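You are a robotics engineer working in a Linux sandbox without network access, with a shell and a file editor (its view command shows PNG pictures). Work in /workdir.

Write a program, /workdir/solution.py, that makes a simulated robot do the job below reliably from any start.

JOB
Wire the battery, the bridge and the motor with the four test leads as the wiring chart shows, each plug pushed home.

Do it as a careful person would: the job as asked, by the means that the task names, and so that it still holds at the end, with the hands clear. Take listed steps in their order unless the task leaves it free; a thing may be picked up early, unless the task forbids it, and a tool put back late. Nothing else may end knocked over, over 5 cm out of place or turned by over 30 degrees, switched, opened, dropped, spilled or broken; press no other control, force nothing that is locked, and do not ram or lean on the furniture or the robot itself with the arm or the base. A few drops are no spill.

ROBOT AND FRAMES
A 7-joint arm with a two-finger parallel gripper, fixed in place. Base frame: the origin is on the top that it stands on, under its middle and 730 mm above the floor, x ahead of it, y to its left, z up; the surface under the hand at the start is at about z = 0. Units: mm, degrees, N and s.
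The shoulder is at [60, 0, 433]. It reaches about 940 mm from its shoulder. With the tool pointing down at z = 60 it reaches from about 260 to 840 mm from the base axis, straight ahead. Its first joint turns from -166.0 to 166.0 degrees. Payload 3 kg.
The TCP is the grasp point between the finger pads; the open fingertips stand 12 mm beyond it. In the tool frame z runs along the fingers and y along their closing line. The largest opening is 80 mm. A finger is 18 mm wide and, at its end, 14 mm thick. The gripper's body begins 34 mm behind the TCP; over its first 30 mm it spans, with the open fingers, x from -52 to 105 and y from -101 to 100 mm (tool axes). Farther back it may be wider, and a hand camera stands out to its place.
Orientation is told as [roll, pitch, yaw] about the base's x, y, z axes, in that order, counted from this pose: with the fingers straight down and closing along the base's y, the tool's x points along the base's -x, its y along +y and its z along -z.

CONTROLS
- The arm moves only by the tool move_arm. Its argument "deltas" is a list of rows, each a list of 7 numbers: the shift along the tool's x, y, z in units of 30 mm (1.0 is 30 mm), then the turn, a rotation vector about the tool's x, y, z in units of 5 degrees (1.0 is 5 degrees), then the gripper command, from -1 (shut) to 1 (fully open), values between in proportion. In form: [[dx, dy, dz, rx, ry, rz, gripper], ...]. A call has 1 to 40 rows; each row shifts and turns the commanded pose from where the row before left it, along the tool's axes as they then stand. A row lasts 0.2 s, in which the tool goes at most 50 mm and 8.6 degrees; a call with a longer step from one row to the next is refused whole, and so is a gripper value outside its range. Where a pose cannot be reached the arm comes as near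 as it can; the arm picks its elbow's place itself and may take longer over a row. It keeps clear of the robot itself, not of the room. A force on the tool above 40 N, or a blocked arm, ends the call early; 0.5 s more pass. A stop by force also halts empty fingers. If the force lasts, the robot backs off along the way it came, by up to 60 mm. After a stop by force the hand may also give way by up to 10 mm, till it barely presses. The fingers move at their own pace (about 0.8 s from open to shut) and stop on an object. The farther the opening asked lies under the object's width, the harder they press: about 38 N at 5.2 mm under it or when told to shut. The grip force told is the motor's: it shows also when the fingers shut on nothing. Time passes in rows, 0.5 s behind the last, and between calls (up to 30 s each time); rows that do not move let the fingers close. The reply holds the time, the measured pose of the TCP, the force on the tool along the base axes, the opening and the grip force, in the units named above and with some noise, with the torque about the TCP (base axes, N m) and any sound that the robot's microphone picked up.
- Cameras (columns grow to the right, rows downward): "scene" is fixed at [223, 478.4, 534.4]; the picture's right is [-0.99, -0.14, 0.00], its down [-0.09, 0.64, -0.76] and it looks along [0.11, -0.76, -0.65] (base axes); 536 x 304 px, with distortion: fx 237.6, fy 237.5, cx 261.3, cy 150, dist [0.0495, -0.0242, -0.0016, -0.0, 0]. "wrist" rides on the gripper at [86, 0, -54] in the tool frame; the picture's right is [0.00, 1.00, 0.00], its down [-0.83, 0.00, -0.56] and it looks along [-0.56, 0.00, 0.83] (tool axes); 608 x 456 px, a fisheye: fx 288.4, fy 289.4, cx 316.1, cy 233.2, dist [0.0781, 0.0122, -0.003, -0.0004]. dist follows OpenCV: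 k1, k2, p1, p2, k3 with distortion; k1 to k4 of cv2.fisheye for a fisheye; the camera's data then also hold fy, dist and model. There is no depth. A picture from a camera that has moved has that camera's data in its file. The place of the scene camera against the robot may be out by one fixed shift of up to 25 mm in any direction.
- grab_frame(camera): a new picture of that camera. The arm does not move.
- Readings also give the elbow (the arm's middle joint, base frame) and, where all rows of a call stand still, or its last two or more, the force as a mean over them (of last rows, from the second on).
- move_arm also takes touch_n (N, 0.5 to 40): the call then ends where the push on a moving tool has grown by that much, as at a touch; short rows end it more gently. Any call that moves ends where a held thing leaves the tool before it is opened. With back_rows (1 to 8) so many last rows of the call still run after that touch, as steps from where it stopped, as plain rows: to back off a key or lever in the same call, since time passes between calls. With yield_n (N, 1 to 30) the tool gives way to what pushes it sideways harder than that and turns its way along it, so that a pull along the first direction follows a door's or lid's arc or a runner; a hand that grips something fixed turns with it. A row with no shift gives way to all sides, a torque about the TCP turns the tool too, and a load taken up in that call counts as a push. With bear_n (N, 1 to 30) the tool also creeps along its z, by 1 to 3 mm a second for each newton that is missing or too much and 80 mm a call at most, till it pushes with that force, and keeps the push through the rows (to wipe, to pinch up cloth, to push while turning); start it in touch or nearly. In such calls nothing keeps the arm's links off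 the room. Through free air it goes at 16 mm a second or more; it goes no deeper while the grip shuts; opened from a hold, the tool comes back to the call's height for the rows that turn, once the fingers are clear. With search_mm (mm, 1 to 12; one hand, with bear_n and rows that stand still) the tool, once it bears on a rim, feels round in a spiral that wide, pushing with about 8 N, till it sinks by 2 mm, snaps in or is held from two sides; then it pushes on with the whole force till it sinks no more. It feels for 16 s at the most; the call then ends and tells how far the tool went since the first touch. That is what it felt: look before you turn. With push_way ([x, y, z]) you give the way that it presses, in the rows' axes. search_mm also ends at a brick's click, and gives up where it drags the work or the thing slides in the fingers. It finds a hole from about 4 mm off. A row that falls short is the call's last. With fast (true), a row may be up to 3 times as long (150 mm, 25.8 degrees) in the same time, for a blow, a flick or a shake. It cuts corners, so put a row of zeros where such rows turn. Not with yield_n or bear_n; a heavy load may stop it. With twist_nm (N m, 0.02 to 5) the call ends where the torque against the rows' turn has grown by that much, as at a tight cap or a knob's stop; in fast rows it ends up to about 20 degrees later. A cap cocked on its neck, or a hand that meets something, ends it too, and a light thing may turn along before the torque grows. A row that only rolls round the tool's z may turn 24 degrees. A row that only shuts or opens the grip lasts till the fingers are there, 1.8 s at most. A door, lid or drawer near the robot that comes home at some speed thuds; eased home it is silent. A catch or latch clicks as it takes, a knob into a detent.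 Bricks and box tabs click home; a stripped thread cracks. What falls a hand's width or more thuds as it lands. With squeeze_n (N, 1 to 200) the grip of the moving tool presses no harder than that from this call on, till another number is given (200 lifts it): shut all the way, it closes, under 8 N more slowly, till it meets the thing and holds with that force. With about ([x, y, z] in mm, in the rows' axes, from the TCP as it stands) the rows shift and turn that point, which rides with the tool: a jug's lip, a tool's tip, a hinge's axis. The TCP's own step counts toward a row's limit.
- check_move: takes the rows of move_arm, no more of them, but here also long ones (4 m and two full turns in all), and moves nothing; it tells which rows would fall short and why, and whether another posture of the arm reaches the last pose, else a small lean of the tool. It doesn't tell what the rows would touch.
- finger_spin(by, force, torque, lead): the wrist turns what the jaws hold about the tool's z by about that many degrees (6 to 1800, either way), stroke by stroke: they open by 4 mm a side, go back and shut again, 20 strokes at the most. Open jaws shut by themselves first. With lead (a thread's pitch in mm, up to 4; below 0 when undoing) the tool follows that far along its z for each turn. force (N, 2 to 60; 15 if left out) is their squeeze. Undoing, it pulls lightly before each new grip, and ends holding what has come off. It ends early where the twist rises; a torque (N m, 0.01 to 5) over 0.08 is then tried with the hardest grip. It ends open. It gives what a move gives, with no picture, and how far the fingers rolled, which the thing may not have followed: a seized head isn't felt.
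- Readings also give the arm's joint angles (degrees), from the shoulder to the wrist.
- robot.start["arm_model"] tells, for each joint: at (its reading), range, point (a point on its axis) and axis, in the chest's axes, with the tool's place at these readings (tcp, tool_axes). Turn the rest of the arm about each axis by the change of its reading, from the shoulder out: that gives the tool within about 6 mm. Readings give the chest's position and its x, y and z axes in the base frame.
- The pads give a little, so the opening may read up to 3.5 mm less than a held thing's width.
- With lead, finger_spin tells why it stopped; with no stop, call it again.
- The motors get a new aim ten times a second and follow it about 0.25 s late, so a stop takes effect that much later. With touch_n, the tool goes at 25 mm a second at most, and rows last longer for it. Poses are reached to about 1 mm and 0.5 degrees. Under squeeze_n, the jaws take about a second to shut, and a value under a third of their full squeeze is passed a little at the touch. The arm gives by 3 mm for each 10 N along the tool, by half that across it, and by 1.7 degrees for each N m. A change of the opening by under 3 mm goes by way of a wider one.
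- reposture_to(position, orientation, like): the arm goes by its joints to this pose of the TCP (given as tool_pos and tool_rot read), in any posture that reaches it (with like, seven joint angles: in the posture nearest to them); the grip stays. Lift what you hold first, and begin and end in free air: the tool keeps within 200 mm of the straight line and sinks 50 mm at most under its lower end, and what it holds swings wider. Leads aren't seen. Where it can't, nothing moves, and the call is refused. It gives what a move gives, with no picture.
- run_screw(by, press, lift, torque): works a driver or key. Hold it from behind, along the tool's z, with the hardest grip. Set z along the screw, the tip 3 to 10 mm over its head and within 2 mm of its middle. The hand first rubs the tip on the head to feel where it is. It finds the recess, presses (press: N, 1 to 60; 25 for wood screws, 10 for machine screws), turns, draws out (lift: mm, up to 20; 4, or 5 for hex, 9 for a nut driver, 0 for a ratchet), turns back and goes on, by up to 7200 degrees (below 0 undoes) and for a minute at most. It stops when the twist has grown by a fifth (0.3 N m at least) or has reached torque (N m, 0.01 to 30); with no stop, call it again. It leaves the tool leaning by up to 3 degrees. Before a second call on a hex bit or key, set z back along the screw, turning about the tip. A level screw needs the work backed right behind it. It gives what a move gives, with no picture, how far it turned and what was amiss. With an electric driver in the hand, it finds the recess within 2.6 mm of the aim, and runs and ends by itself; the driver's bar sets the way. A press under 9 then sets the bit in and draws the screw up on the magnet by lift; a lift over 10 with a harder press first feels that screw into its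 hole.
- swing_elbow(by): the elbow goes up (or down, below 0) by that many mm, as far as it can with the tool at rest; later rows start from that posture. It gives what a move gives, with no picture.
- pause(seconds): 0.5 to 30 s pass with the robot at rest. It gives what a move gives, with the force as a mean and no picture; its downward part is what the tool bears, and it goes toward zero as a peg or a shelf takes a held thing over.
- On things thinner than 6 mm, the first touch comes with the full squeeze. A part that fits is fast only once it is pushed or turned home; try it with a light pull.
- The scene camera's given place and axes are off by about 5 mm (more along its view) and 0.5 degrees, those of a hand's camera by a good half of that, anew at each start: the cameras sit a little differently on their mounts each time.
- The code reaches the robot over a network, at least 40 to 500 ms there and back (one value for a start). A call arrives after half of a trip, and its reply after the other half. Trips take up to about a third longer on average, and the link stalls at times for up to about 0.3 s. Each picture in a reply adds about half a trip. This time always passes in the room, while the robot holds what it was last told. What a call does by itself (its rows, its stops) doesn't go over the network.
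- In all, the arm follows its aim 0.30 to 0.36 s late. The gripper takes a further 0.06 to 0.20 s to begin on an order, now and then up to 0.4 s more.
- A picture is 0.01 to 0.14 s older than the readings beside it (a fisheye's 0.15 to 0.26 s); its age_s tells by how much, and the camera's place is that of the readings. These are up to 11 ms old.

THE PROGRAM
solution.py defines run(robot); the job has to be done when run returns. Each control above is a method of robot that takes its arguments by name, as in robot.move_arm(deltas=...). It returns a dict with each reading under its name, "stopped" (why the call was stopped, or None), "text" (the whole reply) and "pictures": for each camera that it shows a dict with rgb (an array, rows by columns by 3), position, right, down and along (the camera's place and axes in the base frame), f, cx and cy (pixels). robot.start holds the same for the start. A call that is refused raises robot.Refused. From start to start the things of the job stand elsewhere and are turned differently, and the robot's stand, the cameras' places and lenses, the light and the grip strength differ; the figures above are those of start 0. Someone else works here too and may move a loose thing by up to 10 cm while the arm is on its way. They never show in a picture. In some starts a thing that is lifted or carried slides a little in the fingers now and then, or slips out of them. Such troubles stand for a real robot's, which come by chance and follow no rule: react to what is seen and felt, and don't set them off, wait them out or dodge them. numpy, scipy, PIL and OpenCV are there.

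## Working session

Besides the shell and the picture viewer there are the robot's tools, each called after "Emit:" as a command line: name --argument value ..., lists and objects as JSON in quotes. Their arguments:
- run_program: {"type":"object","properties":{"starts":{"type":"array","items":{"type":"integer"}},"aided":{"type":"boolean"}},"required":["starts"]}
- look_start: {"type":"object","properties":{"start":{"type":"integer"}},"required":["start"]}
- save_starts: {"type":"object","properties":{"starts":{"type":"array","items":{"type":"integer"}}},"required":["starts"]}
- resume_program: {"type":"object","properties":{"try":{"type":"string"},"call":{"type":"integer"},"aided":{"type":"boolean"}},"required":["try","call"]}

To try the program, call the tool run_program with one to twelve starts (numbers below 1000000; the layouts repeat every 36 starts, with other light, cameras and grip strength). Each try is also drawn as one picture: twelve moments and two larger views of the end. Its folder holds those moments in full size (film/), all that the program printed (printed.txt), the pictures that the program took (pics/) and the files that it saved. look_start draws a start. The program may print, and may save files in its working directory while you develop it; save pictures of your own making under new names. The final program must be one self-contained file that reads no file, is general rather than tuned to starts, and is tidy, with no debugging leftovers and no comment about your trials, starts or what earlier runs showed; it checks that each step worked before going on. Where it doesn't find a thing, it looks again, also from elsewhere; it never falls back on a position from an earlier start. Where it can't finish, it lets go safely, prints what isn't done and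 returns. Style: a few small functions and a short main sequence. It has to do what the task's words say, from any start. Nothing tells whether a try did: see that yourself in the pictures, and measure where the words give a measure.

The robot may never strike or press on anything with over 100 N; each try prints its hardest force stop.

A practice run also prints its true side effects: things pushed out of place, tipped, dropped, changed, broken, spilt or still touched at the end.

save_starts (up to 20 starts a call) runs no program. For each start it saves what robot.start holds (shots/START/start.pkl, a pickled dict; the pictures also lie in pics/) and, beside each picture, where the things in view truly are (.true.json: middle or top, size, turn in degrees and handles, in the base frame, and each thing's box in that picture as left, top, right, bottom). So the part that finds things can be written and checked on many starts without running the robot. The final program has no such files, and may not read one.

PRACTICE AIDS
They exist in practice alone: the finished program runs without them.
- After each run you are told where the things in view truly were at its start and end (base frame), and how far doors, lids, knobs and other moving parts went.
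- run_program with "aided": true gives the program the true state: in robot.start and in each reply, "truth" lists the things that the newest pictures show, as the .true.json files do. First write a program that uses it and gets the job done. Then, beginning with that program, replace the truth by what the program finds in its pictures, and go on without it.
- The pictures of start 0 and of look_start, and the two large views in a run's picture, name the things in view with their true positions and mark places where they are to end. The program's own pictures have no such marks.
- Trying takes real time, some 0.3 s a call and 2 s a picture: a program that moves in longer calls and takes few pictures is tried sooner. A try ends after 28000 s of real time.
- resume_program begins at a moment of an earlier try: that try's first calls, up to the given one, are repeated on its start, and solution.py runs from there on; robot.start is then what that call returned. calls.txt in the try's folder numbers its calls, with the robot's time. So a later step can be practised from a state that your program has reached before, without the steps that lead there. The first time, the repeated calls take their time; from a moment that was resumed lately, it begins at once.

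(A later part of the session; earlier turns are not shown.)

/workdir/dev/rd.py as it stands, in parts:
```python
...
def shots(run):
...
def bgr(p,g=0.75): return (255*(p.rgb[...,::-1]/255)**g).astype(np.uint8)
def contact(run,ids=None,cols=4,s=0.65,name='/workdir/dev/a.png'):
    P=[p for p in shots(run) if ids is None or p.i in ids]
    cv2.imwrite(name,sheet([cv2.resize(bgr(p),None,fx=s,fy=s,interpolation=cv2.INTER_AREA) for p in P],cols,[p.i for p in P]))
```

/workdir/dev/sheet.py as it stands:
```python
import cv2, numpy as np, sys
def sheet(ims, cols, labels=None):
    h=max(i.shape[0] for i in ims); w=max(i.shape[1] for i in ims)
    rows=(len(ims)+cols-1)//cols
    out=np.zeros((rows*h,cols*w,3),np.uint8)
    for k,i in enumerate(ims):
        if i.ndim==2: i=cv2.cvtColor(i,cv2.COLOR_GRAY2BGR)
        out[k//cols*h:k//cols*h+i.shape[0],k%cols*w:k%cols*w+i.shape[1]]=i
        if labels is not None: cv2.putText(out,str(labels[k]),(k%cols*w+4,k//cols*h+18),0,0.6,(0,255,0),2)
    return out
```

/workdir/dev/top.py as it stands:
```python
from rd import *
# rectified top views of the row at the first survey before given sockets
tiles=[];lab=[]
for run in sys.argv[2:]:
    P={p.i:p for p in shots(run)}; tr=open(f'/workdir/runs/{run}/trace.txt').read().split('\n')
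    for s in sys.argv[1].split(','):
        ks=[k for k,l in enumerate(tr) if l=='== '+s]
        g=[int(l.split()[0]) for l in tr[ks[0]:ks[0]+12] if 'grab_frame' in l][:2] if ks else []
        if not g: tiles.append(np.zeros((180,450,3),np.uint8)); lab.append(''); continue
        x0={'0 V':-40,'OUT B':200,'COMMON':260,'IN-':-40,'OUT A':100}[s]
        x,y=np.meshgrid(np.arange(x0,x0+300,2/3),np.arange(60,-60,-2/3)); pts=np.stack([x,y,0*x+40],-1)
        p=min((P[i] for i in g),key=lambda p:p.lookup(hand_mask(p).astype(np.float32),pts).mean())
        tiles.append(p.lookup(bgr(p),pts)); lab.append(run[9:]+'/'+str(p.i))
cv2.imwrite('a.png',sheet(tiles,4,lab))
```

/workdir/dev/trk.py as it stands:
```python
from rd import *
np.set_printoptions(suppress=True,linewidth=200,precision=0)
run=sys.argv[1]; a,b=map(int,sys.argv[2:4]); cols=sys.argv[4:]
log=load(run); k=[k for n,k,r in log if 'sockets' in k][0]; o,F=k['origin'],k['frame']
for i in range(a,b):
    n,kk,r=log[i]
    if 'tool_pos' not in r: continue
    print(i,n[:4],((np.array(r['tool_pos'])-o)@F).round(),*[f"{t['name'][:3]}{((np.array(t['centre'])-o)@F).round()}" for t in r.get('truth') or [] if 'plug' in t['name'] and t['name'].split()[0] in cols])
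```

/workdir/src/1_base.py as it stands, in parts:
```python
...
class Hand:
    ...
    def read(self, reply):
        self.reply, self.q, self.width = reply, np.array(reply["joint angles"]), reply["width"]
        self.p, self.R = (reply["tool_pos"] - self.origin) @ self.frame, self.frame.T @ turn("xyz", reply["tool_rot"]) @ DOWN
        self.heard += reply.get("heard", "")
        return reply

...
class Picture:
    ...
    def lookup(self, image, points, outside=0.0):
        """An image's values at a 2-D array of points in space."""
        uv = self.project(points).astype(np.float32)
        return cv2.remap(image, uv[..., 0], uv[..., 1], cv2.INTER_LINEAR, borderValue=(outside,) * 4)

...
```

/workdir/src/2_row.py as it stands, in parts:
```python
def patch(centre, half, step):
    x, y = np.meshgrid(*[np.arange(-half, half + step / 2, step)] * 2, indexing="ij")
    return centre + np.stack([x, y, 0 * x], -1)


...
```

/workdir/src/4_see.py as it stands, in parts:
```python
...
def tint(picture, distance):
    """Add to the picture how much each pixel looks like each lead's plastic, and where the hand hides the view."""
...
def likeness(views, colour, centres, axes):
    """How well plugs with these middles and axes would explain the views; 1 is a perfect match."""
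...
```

```bash
cd /workdir; sed -n '/^338 /,/^470 /p' runs/021_start23/trace.txt | grep -v hscore | sed -E 's/\{.mean force.*//' | cut -c1-170 | awk 'NR<=62 || NR>150'; cd dev; python - <<'E'
from rd import *
print([p.i for p in shots('021_start23') if 330<p.i<470])
contact('021_start23',[p.i for p in shots('021_start23') if 338<p.i<405][:16],4,0.6)
E
```

```text
338 686.6 move7  [775.4,223.5,184.7] [-0.3,-44.4,99.9] F[-0.1,1.3,0.5] w21.5/0 q[3,58,8,70,44,62,-117]  
== IN+
339 689.4 repo  [462.3,247.6,183.5] [0.2,-45.0,129.9] F[-0.4,-0.5,-0.1] w21.5/0 q[15,24,4,129,49,58,-149]  
340 691.6 move7  [442.0,273.9,99.9] [0.4,-45.0,129.8] F[0.8,-0.5,0.4] w21.5/0 q[16,36,8,126,54,49,-155]  
341 grab_frame {'camera': 'wrist'} taken
342 693.5 move3  [456.2,284.1,98.2] [0.3,-45.0,129.8] F[-0.4,-0.2,-1.3] w21.5/0 q[18,38,6,123,54,50,-153]  
343 grab_frame {'camera': 'wrist'} taken
344 695.8 move5  [429.0,259.4,100.0] [0.3,-45.0,129.8] F[-0.2,0.1,0.4] w21.5/0 q[16,34,7,129,56,49,-157]  
345 grab_frame {'camera': 'wrist'} taken
346 698.5 move7  [469.4,294.2,98.5] [0.4,-45.0,129.8] F[0.6,-0.2,0.2] w21.5/0 q[18,39,7,120,53,51,-151]  
347 grab_frame {'camera': 'wrist'} taken
348 701.5 move9  [414.6,248.1,98.4] [0.1,-45.0,129.9] F[-0.4,0.2,0.9] w21.5/0 q[15,33,8,132,56,48,-159]  
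349 grab_frame {'camera': 'wrist'} taken
height IN+ [inf inf inf inf inf] -0.3
350 704.2 move7  [433.2,224.6,183.7] [0.1,-45.0,129.9] F[1.3,-0.5,0.2] w21.5/0 q[14,20,4,135,49,57,-152]  
TROUBLE high
351 707.0 repo  [370.8,223.0,183.0] [0.1,-45.1,79.9] F[-0.2,-0.4,-0.1] w21.5/0 q[26,7,2,158,113,37,-160]  
352 709.2 move7  [376.3,255.1,99.4] [0.1,-45.1,79.9] F[-0.2,-0.5,0.6] w21.5/0 q[31,26,0,147,125,41,-173]  
353 711.2 move2  [376.5,255.2,99.2] [0.1,-45.1,79.9] F[0.7,-0.2,0.0] w24.1/0 q[31,26,0,147,125,41,-173]  
354 717.2 move26 {'touch_n': 8} [387.6,322.3,65.8] [0.1,-45.1,79.9] F[0.2,-0.4,0.5] w24.4/0 q[36,36,3,136,132,38,-173]  
355 718.7 move2  [387.8,322.6,66.0] [-0.1,-45.1,79.9] F[2.9,-0.2,0.1] w16.0/21 q[36,36,3,136,133,38,-173]  
356 721.3 move9  [388.3,322.0,92.0] [0.1,-45.1,79.9] F[0.3,0.3,-1.0] w15.9/21 q[35,31,3,139,131,37,-170]  {'heard': 'pop'}
357 722.8 move2  [390.8,322.7,130.1] [0.1,-45.1,79.8] F[-0.5,-0.7,-0.6] w15.9/21 q[35,24,4,141,127,34,-165]  
358 724.2 repo  [383.1,303.7,193.3] [0.2,-45.1,79.9] F[0.5,-0.1,0.5] w15.9/21 q[34,11,5,149,119,31,-155]  
359 725.6 move3  [387.3,336.2,168.4] [0.1,-45.1,79.9] F[0.1,0.4,0.2] w15.5/21 q[40,18,2,143,125,31,-158]  
360 727.5 move5  [388.4,334.2,100.8] [0.1,-45.1,79.9] F[-0.1,0.6,0.6] w11.6/22 q[40,30,0,138,131,36,-168]  
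361 728.5 move1  [388.3,334.0,100.6] [0.1,-45.1,79.9] F[0.2,-0.7,0.3] w11.6/21 q[40,30,0,138,131,36,-168]  
362 730.5 move6 {'touch_n': 8} [397.2,320.5,86.4] [0.1,-45.1,79.9] F[0.2,-0.8,-0.1] w11.5/20 q[39,32,-1,138,130,38,-168]  
363 grab_frame {'camera': 'wrist'} taken
364 733.9 move14 {'touch_n': 4} [397.8,319.6,76.6] [0.0,-45.3,80.0] F[-0.5,0.1,-0.7] w11.5/21 q[39,34,-1,137,130,39,-170] stopped in row 12: the force on the tool changed
365 739.3 move23 {'touch_n': 8} [398.4,326.6,78.7] [0.3,-44.9,79.7] F[0.0,-0.6,0.2] w11.5/21 q[40,34,-1,136,130,38,-168]  
brush -1.8 
366 741.1 move5 {'touch_n': 15} [388.1,322.9,82.4] [0.3,-44.9,79.8] F[0.7,0.0,-0.7] w11.5/21 q[40,32,-1,138,131,38,-169]  
367 grab_frame {'camera': 'wrist'} taken
368 742.4 move1  [388.3,322.7,81.6] [0.3,-44.9,79.8] F[1.1,0.3,-0.1] w11.5/22 q[40,33,-1,138,131,38,-169]  
369 745.0 move11 {'touch_n': 9} [389.3,323.1,75.7] [0.3,-45.1,79.8] F[-0.3,-1.5,0.2] w11.5/20 q[40,34,-1,137,132,39,-170] stopped in row 9: the force on the tool changed 
push 0 0 0 14.1 14.1 
370 746.0 move1  [388.1,322.8,84.1] [0.1,-44.4,79.9] F[0.0,0.4,-0.6] w11.5/21 q[40,32,-1,138,131,38,-169]  
371 747.2 move1 {'touch_n': 15} [388.3,322.5,82.5] [-0.5,-48.2,80.4] F[0.2,-0.7,0.1] w11.5/21 q[39,33,-1,139,132,43,-172]  
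372 748.3 move1  [388.2,323.7,80.9] [-0.4,-48.2,80.4] F[0.0,0.1,0.3] w11.5/21 q[39,33,-1,139,132,43,-172]  
373 751.1 move11 {'touch_n': 9} [388.5,323.0,72.8] [-0.4,-48.2,80.4] F[0.2,0.1,0.8] w11.5/21 q[39,35,-1,138,133,44,-172] stopped in row 11: the force on the tool changed 
374 755.4 move17 {'touch_n': 20} [388.4,324.4,54.8] [-0.4,-48.4,80.4] F[0.2,1.0,8.4] w11.5/21 q[39,38,-2,136,134,45,-174]  
push -3.5 0 0 11.2 -6.8 
375 757.2 move2  [388.4,324.3,54.8] [-0.3,-48.4,80.3] F[-0.1,-1.5,0.8] w22.5/0 q[39,38,-2,136,134,45,-174]  
376 758.7 move3 {'touch_n': 8} [387.8,323.7,61.9] [0.1,-45.1,80.0] F[0.4,-0.6,-0.1] w22.5/0 q[40,36,-1,136,133,40,-171]  
377 760.3 move2  [387.8,323.7,61.9] [0.1,-45.1,80.0] F[0.2,-0.4,-0.1] w0.0/14 q[40,36,-1,136,133,40,-171]  
378 762.6 move7 {'touch_n': 28} [388.5,324.5,54.8] [0.1,-45.1,80.0] F[-0.3,-1.3,4.0] w0.0/14 q[40,38,-1,135,133,41,-172]  
harder -6.8 
379 763.8 move2  [388.6,324.1,54.9] [0.1,-45.1,80.0] F[0.1,-0.2,0.6] w21.8/0 q[40,38,-2,135,133,41,-172] stopped in row 1: the force on the tool passed its limit at 40 N 
380 766.8 move11  [376.3,253.4,99.1] [0.1,-45.1,80.0] F[0.7,0.2,0.0] w21.8/0 q[36,26,-5,148,125,43,-171]  
== IN+
381 767.9 move1  [376.2,253.3,99.0] [0.1,-45.1,80.0] F[-0.9,-0.6,-0.1] w21.8/0 q[36,26,-5,148,125,43,-171]  
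382 grab_frame {'camera': 'wrist'} taken
383 769.8 move3  [393.4,250.0,98.3] [0.1,-45.1,80.0] F[0.4,-1.1,-0.8] w21.8/0 q[35,27,-6,146,122,43,-170]  
384 grab_frame {'camera': 'wrist'} taken
385 772.1 move5  [358.9,255.4,98.9] [0.0,-45.1,80.0] F[-0.7,-0.1,-0.5] w21.8/0 q[37,26,-4,150,128,44,-173]  
386 grab_frame {'camera': 'wrist'} taken
387 774.9 move7  [411.4,246.7,99.5] [0.1,-45.1,80.0] F[0.3,0.5,1.3] w21.8/0 q[34,28,-6,144,120,43,-167]  
388 grab_frame {'camera': 'wrist'} taken
389 778.0 move9  [339.7,260.5,98.3] [0.0,-45.1,80.1] F[-1.1,1.0,-0.7] w21.8/0 q[38,25,-3,152,132,44,-175]  
390 grab_frame {'camera': 'wrist'} taken
height IN+ [inf inf inf inf inf] -0.3
TROUBLE the arm did not get to its place
463 931.2 move1  [370.1,141.9,130.2] [0.0,44.8,-123.6] F[0.5,-0.3,0.2] w11.4/21 q[6,16,10,161,137,40,1]  
464 934.2 repo  [355.0,133.6,123.0] [10.2,46.2,-57.9] F[-1.1,0.8,-0.2] w11.4/21 q[7,21,1,153,74,48,-1]  
465 936.5 repo  [340.6,126.2,115.9] [3.5,41.9,-3.5] F[0.3,-0.2,0.0] w11.4/21 q[19,24,-2,143,22,54,2]  
466 938.6 repo  [326.2,118.3,108.6] [-3.8,43.6,50.3] F[-1.1,-0.1,-0.3] w11.4/21 q[30,26,2,144,-22,53,0]  
467 940.7 repo  [311.6,110.5,101.4] [0.1,45.0,112.0] F[0.0,-0.1,0.1] w11.4/21 q[40,23,1,156,-70,46,-1]  
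468 942.2 move3  [314.5,102.7,66.0] [0.1,44.9,111.9] F[-1.0,1.3,-0.2] w11.4/21 q[40,31,-1,152,-76,44,4]  
469 943.6 move3  [319.1,91.7,31.0] [0.1,44.7,111.7] F[-2.4,9.1,2.1] w11.4/21 q[39,38,-3,148,-81,42,9]  
470 945.5 move8 {'touch_n': 4} [320.2,91.1,25.1] [0.2,44.4,111.2] F[-2.1,7.9,1.3] w11.4/22 q[39,39,-3,148,-81,41,9] stopped in row 6: the force on the tool changed by as 
[337, 341, 343, 345, 347, 349, 363, 367, 382, 384, 386, 388, 390, 402, 404, 424, 428, 449, 451, 457, 461]
```

View /workdir/dev/a.png

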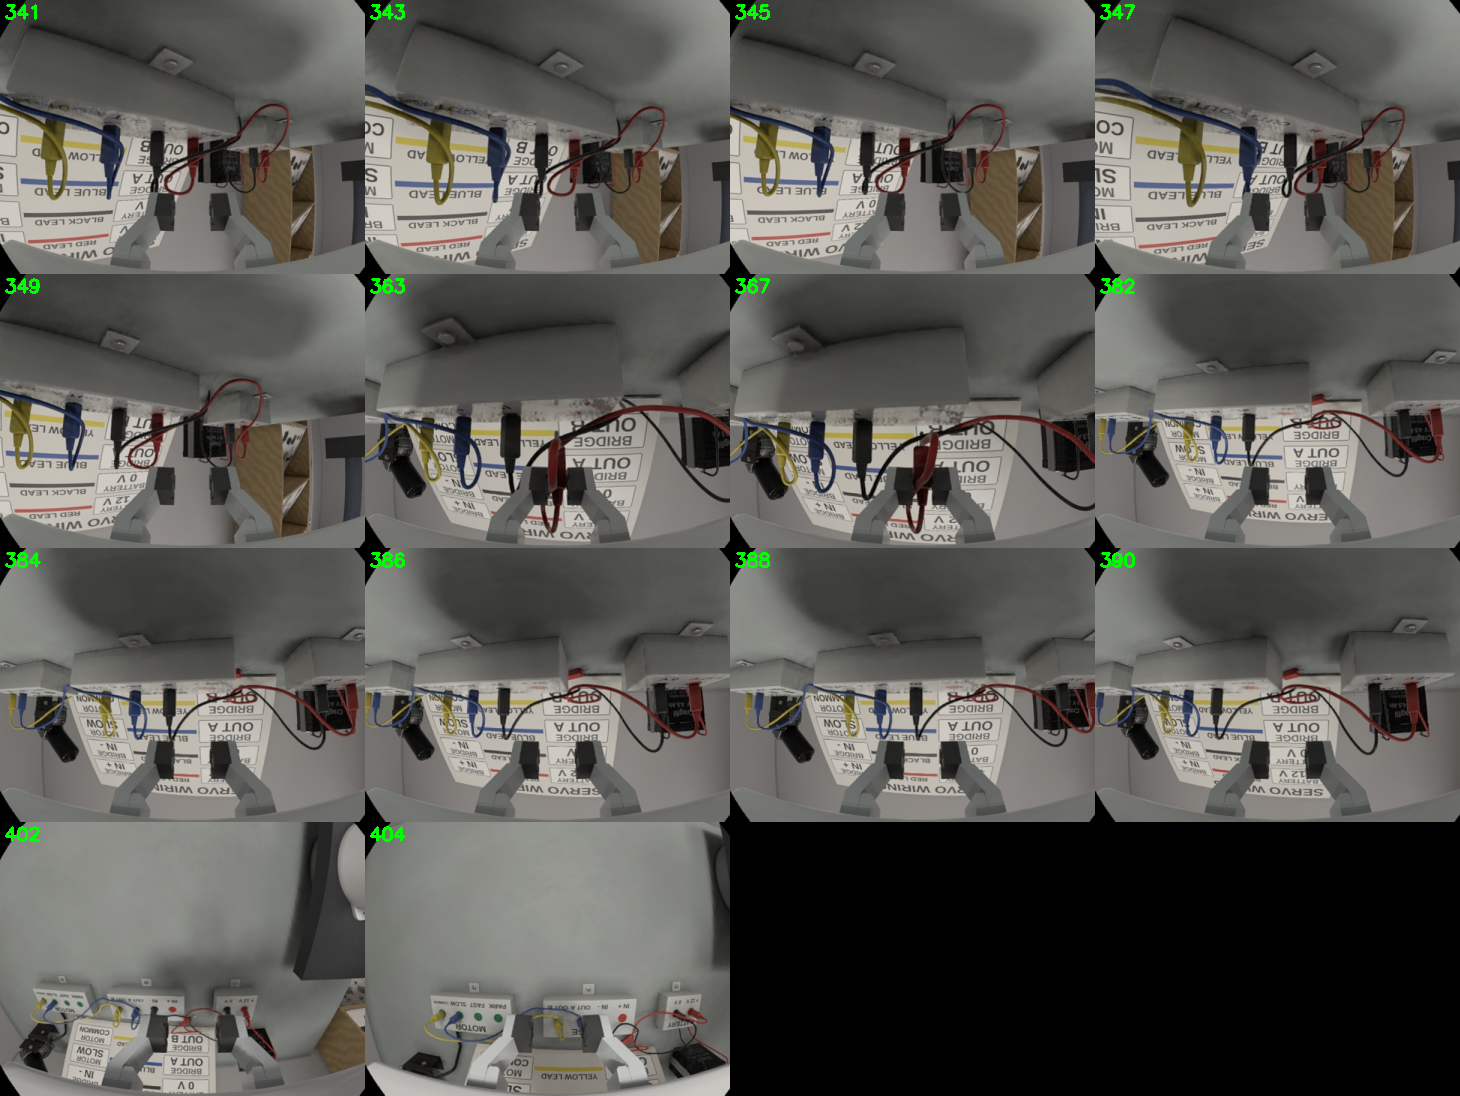

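```bash
cd /workdir/dev; python - <<'E'
from rd import *
P={p.i:p for p in shots('021_start8')}
ids=[304,323,327,343,368,372,379,404,408,420,449,456]
cv2.imwrite('a.png',sheet([cv2.resize(bgr(P[i],.6)[90:360,130:500],None,fx=1,fy=1) for i in ids],4,ids))
for i in (343,379,420,456):
    print(i,[(t['name'],t['centre'],t.get('tilt')) for t in P[i].truth if 'plug' in t['name'] and t['name'][:3] in('yel','blu')])
E
```

```text
343 [('blue test plug', [64.0, 606.0, 53.0], 0), ('blue test plug', [234.0, 776.0, 53.0], 0), ('yellow test plug', [95.0, 635.0, 56.0], 1), ('yellow test plug', [256.0, 366.0, 6.0], 90)]
379 [('blue test plug', [64.0, 606.0, 53.0], 0), ('blue test plug', [234.0, 776.0, 53.0], 0), ('yellow test plug', [94.0, 636.0, 56.0], 1), ('yellow test plug', [298.0, 407.0, 6.0], 90)]
420 [('blue test plug', [64.0, 606.0, 53.0], 0), ('blue test plug', [234.0, 776.0, 53.0], 0), ('yellow test plug', [95.0, 636.0, 56.0], 2), ('yellow test plug', [271.0, 366.0, 6.0], 90)]
456 [('blue test plug', [64.0, 606.0, 53.0], 0), ('blue test plug', [234.0, 776.0, 53.0], 0), ('yellow test plug', [95.0, 636.0, 54.0], 1), ('yellow test plug', [280.0, 358.0, 6.0], 90)]
```

View /workdir/dev/a.png

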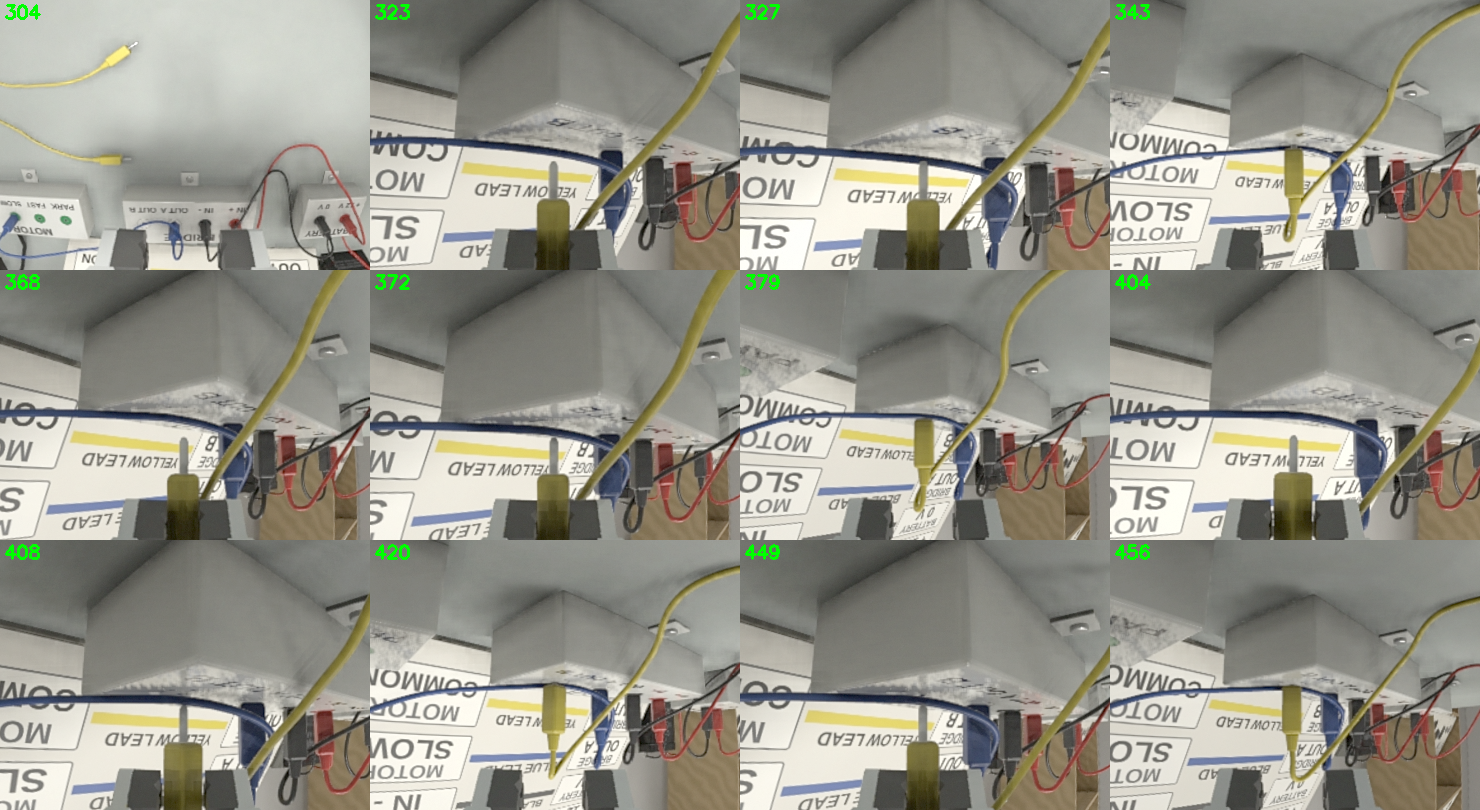

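```bash
cd /workdir/dev; python top.py 'OUT B' $(cd ../runs; ls -d 021_*); python trk.py 021_start8 250 302 blue; grep -A60 '^239 ' ../runs/021_start8/trace.txt | grep -A14 '^pick' | cut -c1-130
```

```text
251 move [ 179. -279.  129.] blu[253.  -0.  53.] blu[ 176. -288.  119.]
252 repo [ 291. -236.  138.] blu[253.  -0.  53.] blu[ 284. -235.  126.]
253 repo [ 403. -193.  149.] blu[253.  -0.  53.] blu[ 403. -182.  138.]
254 move [ 402. -160.  122.] blu[253.  -0.  53.] blu[ 402. -150.  112.]
255 move [ 402. -159.   98.] blu[253.  -0.  53.] blu[ 402. -149.   88.]
256 move [494. -10.  99.] blu[253.  -0.  53.] blu[494.   1.  89.]
257 move [497. -20.  86.] blu[253.  -0.  53.] blu[497.  -9.  75.]
259 move [497. -20.  77.] blu[253.  -0.  53.] blu[497. -10.  67.]
260 move [501. -18.  78.] blu[253.  -0.  53.] blu[502.  -7.  67.]
261 move [492. -12.  82.] blu[253.  -0.  53.] blu[492.  -1.  72.]
263 move [493. -11.  81.] blu[253.  -0.  53.] blu[493.  -0.  70.]
264 move [494. -10.  76.] blu[253.  -0.  53.] blu[494.   1.  66.]
265 move [494. -10.  83.] blu[253.  -0.  53.] blu[494.   1.  73.]
266 move [492. -11.  81.] blu[253.  -0.  53.] blu[492.   1.  71.]
267 move [493. -10.  80.] blu[253.  -0.  53.] blu[493.   1.  71.]
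268 move [495. -10.  77.] blu[253.  -0.  53.] blu[496.   1.  67.]
269 move [493. -11.  83.] blu[253.  -0.  53.] blu[494.   1.  73.]
270 move [492. -11.  81.] blu[253.  -0.  53.] blu[492.  -1.  70.]
271 move [493. -11.  81.] blu[253.  -0.  53.] blu[493.  -0.  70.]
272 move [493.  -9.  70.] blu[253.  -0.  53.] blu[493.   1.  59.]
273 move [493.  -9.  64.] blu[253.  -0.  53.] blu[493.   1.  53.]
274 move [493. -10.  64.] blu[253.  -0.  53.] blu[493.  -0.  53.]
275 move [493. -11.  63.] blu[253.  -0.  53.] blu[493.  -0.  53.]
276 move [493. -11.  64.] blu[253.  -0.  53.] blu[493.  -0.  53.]
277 move [493. -12.  63.] blu[253.  -0.  53.] blu[493.  -0.  53.]
278 move [493. -12.  63.] blu[253.  -0.  53.] blu[493.  -0.  53.]
279 move [492. -81.  91.] blu[253.  -0.  53.] blu[493.  -0.  53.]
280 repo [ 493. -113.  183.] blu[253.  -0.  53.] blu[493.  -0.  53.]
281 move [493. -80.  98.] blu[253.  -0.  53.] blu[493.  -0.  53.]
283 move [ 493. -111.  183.] blu[253.  -0.  53.] blu[493.  -0.  53.]
284 repo [ 452. -101.  218.] blu[253.  -0.  53.] blu[493.  -0.  53.]
285 repo [410. -90. 252.] blu[253.  -0.  53.] blu[493.  -0.  53.]
287 repo [ 240. -193.  275.] blu[253.  -0.  53.] blu[493.  -0.  53.]
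289 repo [ 353. -121.   98.] blu[253.  -0.  53.] blu[493.  -0.  53.]
290 move [ 353. -121.   98.] blu[253.  -0.  53.] blu[493.  -0.  53.]
292 move [ 354. -122.   38.] blu[253.  -0.  53.] blu[493.  -0.  53.]
293 move [ 354. -122.   15.] blu[253.  -0.  53.] blu[493.  -0.  53.]
294 move [ 354. -122.   14.] blu[253.  -0.  53.] blu[493.  -0.  53.]
296 move [ 355. -121.   90.] blu[253.  -0.  53.] blu[493.  -0.  53.]
297 repo [ 317. -219.   99.] blu[253.  -0.  53.] blu[493.  -0.  53.]
298 move [ 336. -202.   63.] blu[253.  -0.  53.] blu[493.  -0.  53.]
299 move [ 323. -214.   28.] blu[253.  -0.  53.] blu[493.  -0.  53.]
300 move [ 317. -220.   15.] blu[253.  -0.  53.] blu[493.  -0.  53.]
301 move [ 317. -220.   15.] blu[253.  -0.  53.] blu[493.  -0.  53.]
pick [ 177. -288.    6.] -106 0 0 3.4
244 514.2 repo  [194.1,383.6,101.7] [-0.1,45.0,119.1] F[0.9,-0.9,-0.4] w22.3/0 q[82,35,-1,126,-30,61,-14]  
245 515.5 move2  [194.3,383.9,101.7] [0.0,45.0,119.2] F[-0.3,0.9,0.7] w22.3/0 q[81,35,-1,125,-30,61,-14]  {'mean force': [0.09, 0.
246 grab_frame {'camera': 'wrist'} taken
close [-0.1  0.4  0. ] 0 0.82
247 518.0 move5  [210.2,357.4,42.6] [0.0,45.0,119.2] F[-0.3,-0.5,-0.7] w22.3/0 q[81,43,-4,126,-32,53,-12]  
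248 520.8 move10 {'touch_n': 5} [210.2,356.9,16.7] [0.0,45.0,119.2] F[-1.1,0.1,-0.6] w22.3/0 q[81,47,-4,123,-33,51,-11]  
249 522.4 move2  [210.2,356.9,16.6] [0.0,45.0,119.2] F[0.5,0.2,-0.2] w11.3/34 q[81,47,-4,123,-33,51,-11]  {'mean force': [0.03, 0.
250 grab_frame {'camera': 'wrist'} taken
251 524.9 move6  [208.7,356.8,128.9] [0.1,45.0,119.2] F[-1.0,-0.6,0.1] w11.3/33 q[80,29,-2,132,-31,60,-15]  
252 527.5 repo  [258.0,466.5,138.5] [29.4,-1.6,128.0] F[-0.1,-0.1,-0.6] w11.3/34 q[63,35,0,114,15,59,-77]  
253 530.0 repo  [306.4,576.2,148.7] [0.1,-44.8,134.9] F[0.1,-0.3,-0.7] w11.3/34 q[55,40,5,109,69,44,-134]  
254 531.5 move3  [283.1,598.9,122.4] [0.1,-44.8,134.9] F[0.8,-1.2,-0.7] w11.3/34 q[57,44,7,106,71,41,-134]  
255 532.8 move2  [282.5,599.6,98.2] [0.1,-44.8,134.9] F[0.5,0.2,-0.3] w11.3/34 q[56,48,7,104,72,40,-136]  
256 536.1 move12  [241.6,770.1,99.1] [0.1,-44.8,135.0] F[0.0,-0.4,0.1] w11.3/34 q[68,68,5,65,60,42,-110]  
```

View /workdir/dev/a.png

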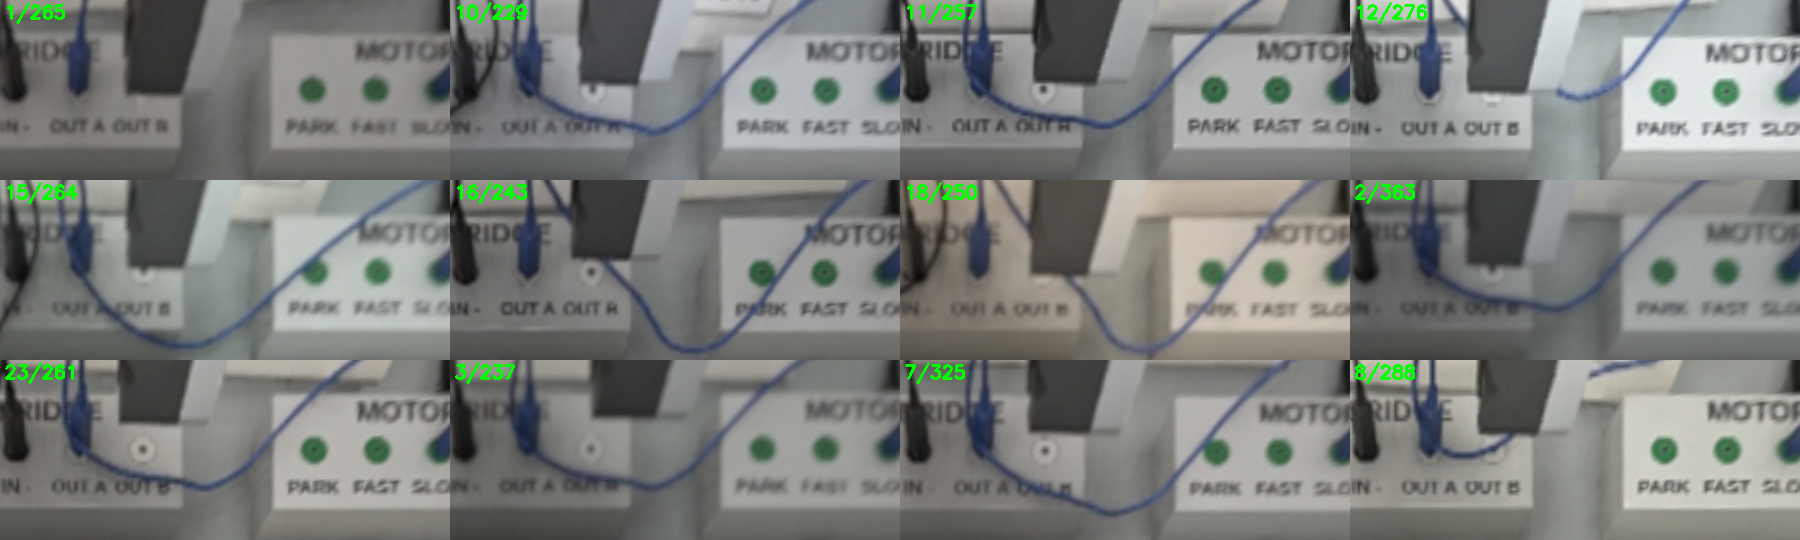

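```bash
cd /workdir; sed -n '/^125 /,/^240 /p' runs/021_start2/trace.txt | grep -E '^(plugs|==|lay|TROU|rescue|pick)' | cut -c1-250; python - <<'E'
import glob,collections
S=collections.OrderedDict()
for f in glob.glob('runs/021_*/trace.txt'):
    for l in open(f):
        if l.startswith('push'):
            w=l.split(); S.setdefault(tuple(w[1:4]),[]).append((float(w[4]),float(w[5])))
for k,v in S.items(): print(k,len(v),sum(b<7 for a,b in v),sorted(a for a,b in v if 9.5<a<13.4))
E
cd dev; python trk.py 021_start2 138 140 black;python trk.py 021_start2 171 174 black; python - <<'E'
from rd import *
P=[p.i for p in shots('021_start2') if 138<p.i<240]; print(P)
tr=open('/workdir/runs/021_start2/trace.txt').read().split('\n')
ids=[int(tr[k-1].split()[0]) for k,l in enumerate(tr) if l.startswith('plugs')]
ids=[j for i in ids if 138<i<240 for j in (P[P.index(i)-1],i)]
contact('021_start2',ids,4,0.7)
E
```

```text
== 0 V
plugs bla[501   5  33]23/0.74 blu[ 345 -194    6]148/0.89 blu[ 323 -230    6]148/0.89 yel[ 260 -130    6]-178/0.89 yel[258 -91   6]177/0.89
TROUBLE no loose black plug was found within reach
== 0 V
plugs bla[543   3  33]12/0.72 blu[ 323 -230    6]148/0.89 blu[ 345 -194    6]148/0.89 yel[ 261 -130    6]-177/0.89 yel[258 -91   6]177/0.89
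rescue
lay out -100 -60
== IN-
== 0 V
plugs bla[ 147 -293    6]82/0.59 blu[ 344 -194    6]149/0.89 blu[ 322 -230    6]148/0.89 yel[ 260 -131    6]-178/0.90 yel[257 -91   6]177/0.89
rescue
lay out -108 -60
== IN-
== 0 V
plugs bla[ 118 -295    6]-105/0.74 blu[ 345 -194    6]149/0.89 blu[ 323 -230    6]148/0.88 yel[ 261 -131    6]-178/0.89 yel[258 -92   6]177/0.89
pick [ 118. -295.    6.] -105 0 0 4.2
('0', '0', '0') 103 71 [13.1]
('-3.5', '0', '0') 32 17 [11.2, 13.2]
('3.5', '0', '0') 15 4 [13.1]
('-5', '1.2', '0') 11 4 []
('-2', '0', '0') 7 2 [13.3]
('2', '0', '0') 5 2 []
('-5', '3.4', '0') 3 0 []
('7', '0', '0') 3 0 []
('0', '0', '2.2') 3 1 [13.3]
('0', '0', '-2.2') 2 1 []
('-5', '6', '0') 1 0 []
('11', '0', '0') 1 0 []
138 move [295. -73. 184.] bla[211.   0.  53.] bla[ 158. -305.    6.]
139 repo [ 299. -139.  252.] bla[211.   0.  53.] bla[ 158. -305.    6.]
171 move [216.  -9.  71.] bla[210.   1.  59.] bla[ 145. -302.    6.]
172 move [217.  -9.  65.] bla[211.   0.  53.] bla[ 145. -302.    6.]
173 move [217.  -8.  64.] bla[211.   0.  53.] bla[ 145. -302.    6.]
[140, 142, 146, 148, 165, 169, 176, 180, 182, 199, 203, 220, 230, 232, 236, 238]
```

View /workdir/dev/a.png

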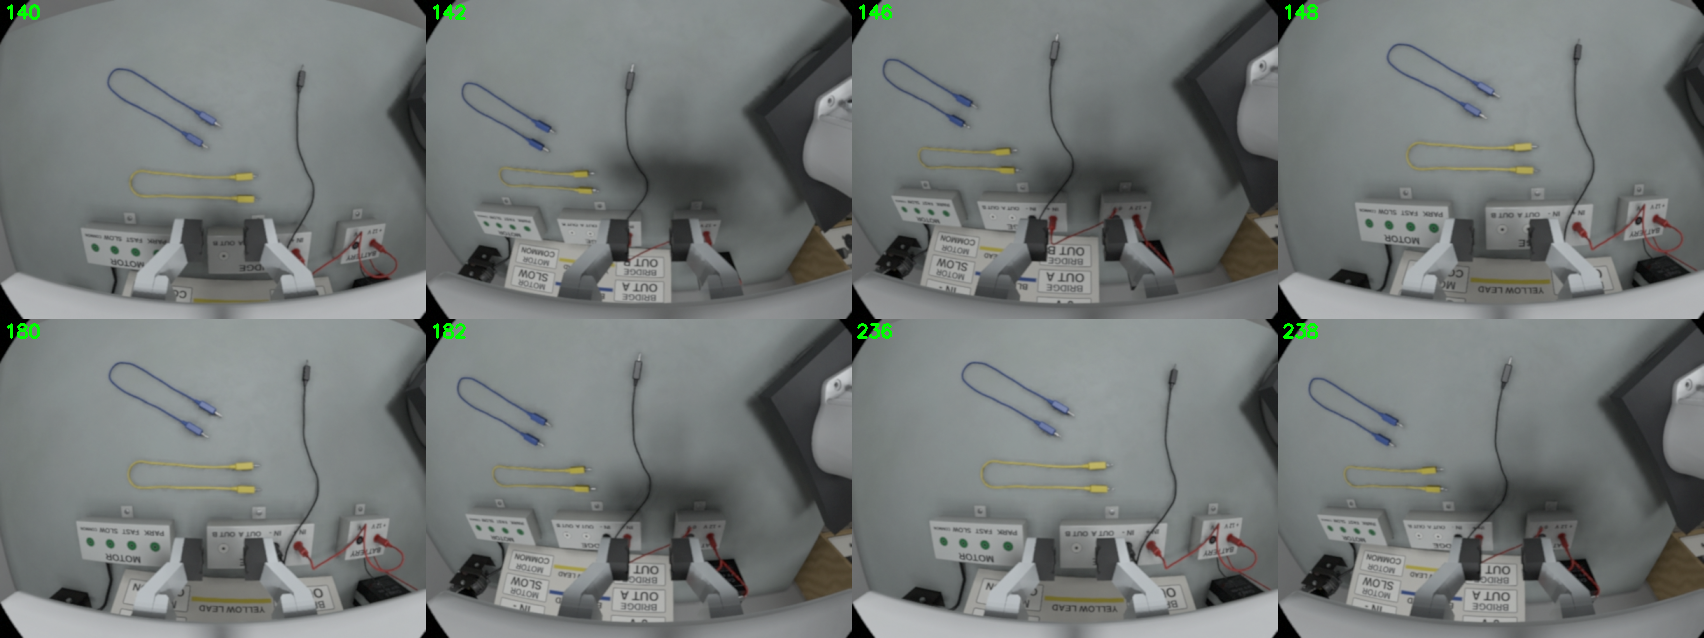

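```bash
cd /workdir/dev; cat ev2.py tp.py; python - <<'E'
from rd import *
P={p.i:p for p in shots('021_start2')}
tiles=[]
for i in (140,142,146,148,180,182):
    p=tint(P[i],340); t=[t for t in p.true if t.colour=='black' and t.centre[2]<10][0]
    pts=patch(t.centre,40,.3)
    g=np.log(p.rgb+12).mean(-1)
    dark=cv2.morphologyEx(cv2.GaussianBlur(g,(0,0),.7),cv2.MORPH_BLACKHAT,cv2.getStructuringElement(cv2.MORPH_ELLIPSE,(23,23)))
    a=p.lookup(bgr(p),pts); b=(255*p.lookup(p.tints['black'],pts)).astype(np.uint8)
    print(i,p.lookup(dark,patch(t.centre,3,3)).round(2).ravel(), likeness([p],'black',t.centre[None],t.axis[None]).round(2))
    tiles.append(np.vstack([a,np.dstack([b]*3)]))
cv2.imwrite('a.png',np.hstack(tiles))
E
```

```text
from tp import *
from multiprocessing import Pool
cv2.setNumThreads(1)
C=pickle.load(open('cases.pkl','rb'))
def case(k):
    run,mid,S,base,seated,V=C[k]; bench=Bench(S,base,turn("z",0)); bench.seated=dict.fromkeys(seated); bench.views=[]
    for d,tool,mount,tcp,op,i,true in V:
        v=tint(Picture(d,tool,mount,tcp,op),340); v.i=i; v.true=[Plug(*t) for t in true]; bench.views.append(v)
    return run,bench,mid
def one(k):
    rows=[]; run,bench,mid=case(k)
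    plugs=find_plugs(bench,mid); T=[]
    for v in bench.views:
        for t in v.true:
            if all(gap(t.centre,o.centre)>3 for o in T): T.append(t)
    used=set()
    for t in T:
        if t.score<20 and abs(t.centre[2]-54)<4: continue
        c=[p for p in plugs if p.colour==t.colour and gap(p.centre,t.centre)<9]
        if not c:
            if abs(t.centre[0]-mid)<200: rows.append(('miss',run,bench.views[1].i,t.colour,t.centre.round().tolist(),0,0,0))
            continue
        p=min(c,key=lambda p:gap(p.centre,t.centre)); used.add(id(p)); d=(heading_of(p.axis)-heading_of(t.axis)+180)%360-180
        e=p.centre-t.centre-(4*t.axis if abs(d)>90 else 0)
        if abs(t.centre[0]-mid)<200: rows.append(('hit',run,bench.views[1].i,t.colour,t.centre.round().tolist(),p.score,np.linalg.norm(e),abs((d+90)%180-90)))
    rows+=[('false',run,bench.views[1].i,p.colour,p.centre.round().tolist(),p.score,0,0) for p in plugs if id(p) not in used]
    return rows
if __name__=='__main__':
    rows=sum(Pool(2).map(one,range(len(C)),1),[]); np.set_printoptions(precision=2)
    for c in COLOURS:
        h=np.array([r[5:] for r in rows if r[0]=='hit' and r[3]==c]); print(c,len(h),'score',np.percentile(h[:,0],[0,10,50]),'err',np.percentile(h[:,1],[50,90,100]),'ang',np.percentile(h[:,2],[50,90,100]))
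    for kind in ('miss','false'):
        R=[r for r in rows if r[0]==kind]; print(kind,len(R),*[f"{r[1][9:]}/{r[2]}{r[3][:3]}{[int(a) for a in r[4]]}{round(float(r[5]),2) or ''}".replace(' ','') for r in R])
from rd import *
import time
np.set_printoptions(suppress=True,linewidth=200,precision=1)
def surveys(run):
    P=shots(run)
    for a,b in zip(P,P[1:]):
        if 'sockets' in b.k:
            S=b.k['sockets']; bench=Bench(S,-b.k['origin']@b.k['frame'],b.k['frame']); bench.seated=dict.fromkeys(b.k["seated"])
            bench.views=[tint(a,340),tint(b,340)]
            yield bench,(a.position[0]+b.position[0])/2
def draw(v,plugs):
    im=bgr(v).copy()
    for p in plugs:
        u=v.project(np.array([p.centre,p.centre+p.axis*40])); cv2.line(im,tuple(u[0].round().astype(int).tolist()),tuple(u[1].round().astype(int).tolist()),(0,255,0),1); cv2.putText(im,f'{p.colour[:3]}{p.score:.2f}',tuple((u[0]+5).astype(int).tolist()),0,.35,(255,255,255))
    return im
def tintim(v):
    t=v.tints; return (255*(t['red'][...,None]*[0,0,1]+t['blue'][...,None]*[1,.3,0]+t['yellow'][...,None]*[0,1,1]+t['black'][...,None]*[1,1,1]+v.hidden[...,None]*.3).clip(0,1)).astype(np.uint8)
def compare(bench,plugs,mid,quiet=False):
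    T=[]
    for v in bench.views:
        for t in v.true:
            if all(gap(t.centre,o.centre)>3 for o in T): T.append(t)
    out=[]; used=set()
    for t in T:
        if t.score<20 and abs(t.centre[2]-54)<4: continue
        c=[p for p in plugs if p.colour==t.colour and gap(p.centre,t.centre)<15]
        if not c:
            if abs(t.centre[0]-mid)<250: out.append(f'MISS {t.colour} {t.centre} tilt{t.score}')
            continue
        p=min(c,key=lambda p:gap(p.centre,t.centre)); used.add(id(p)); d=(heading_of(p.axis)-heading_of(t.axis)+180)%360-180
        e=p.centre-t.centre-(4*t.axis if abs(d)>90 else 0); e=turn('z',-heading_of(p.axis))@e; dd=(d+90)%180-90
        if not quiet or abs(t.centre[0]-mid)<250 and (np.abs(e).max()>3 or abs(dd)>8 or p.score<.6): out.append(f'{t.colour[:3]} {t.centre.round()} {p.score:.2f} e{e} d{d:.0f} tilt{np.degrees(np.arcsin(p.axis[2])):.0f}/{90-t.score}')
    out+=[f'FALSE {p.colour} {p.centre} {p.score:.2f}' for p in plugs if id(p) not in used]
    return out
if __name__=='__main__':
    ims=[]
    for run in sys.argv[1:]:
        for k,(bench,mid) in enumerate(surveys(run)):
            if k not in (0,2,4,9): continue
            t=time.time(); plugs=find_plugs(bench,mid); print(run,bench.views[0].i,round(time.time()-t,1),*compare(bench,plugs,mid),sep='\n   ')
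            if k in(2,9): ims+=[draw(bench.views[0],plugs),tintim(bench.views[0]),tintim(bench.views[1])]
    cv2.imwrite('a.png',sheet(ims,3))
140 [0.47 0.47 0.47 0.48 0.49 0.45 0.87 0.83 0.67] [0.49]
142 [0.3  0.35 0.38 0.29 0.3  0.31 0.49 0.46 0.4 ] [0.39]
146 [0.26 0.31 0.4  0.15 0.17 0.18 0.27 0.24 0.21] [0.31]
148 [0.57 0.57 0.57 0.56 0.56 0.55 0.82 0.76 0.73] [0.59]
180 [0.56 0.56 0.56 0.56 0.55 0.55 0.8  0.78 0.77] [0.58]
182 [0.18 0.25 0.36 0.12 0.14 0.16 0.29 0.24 0.2 ] [0.28]
```

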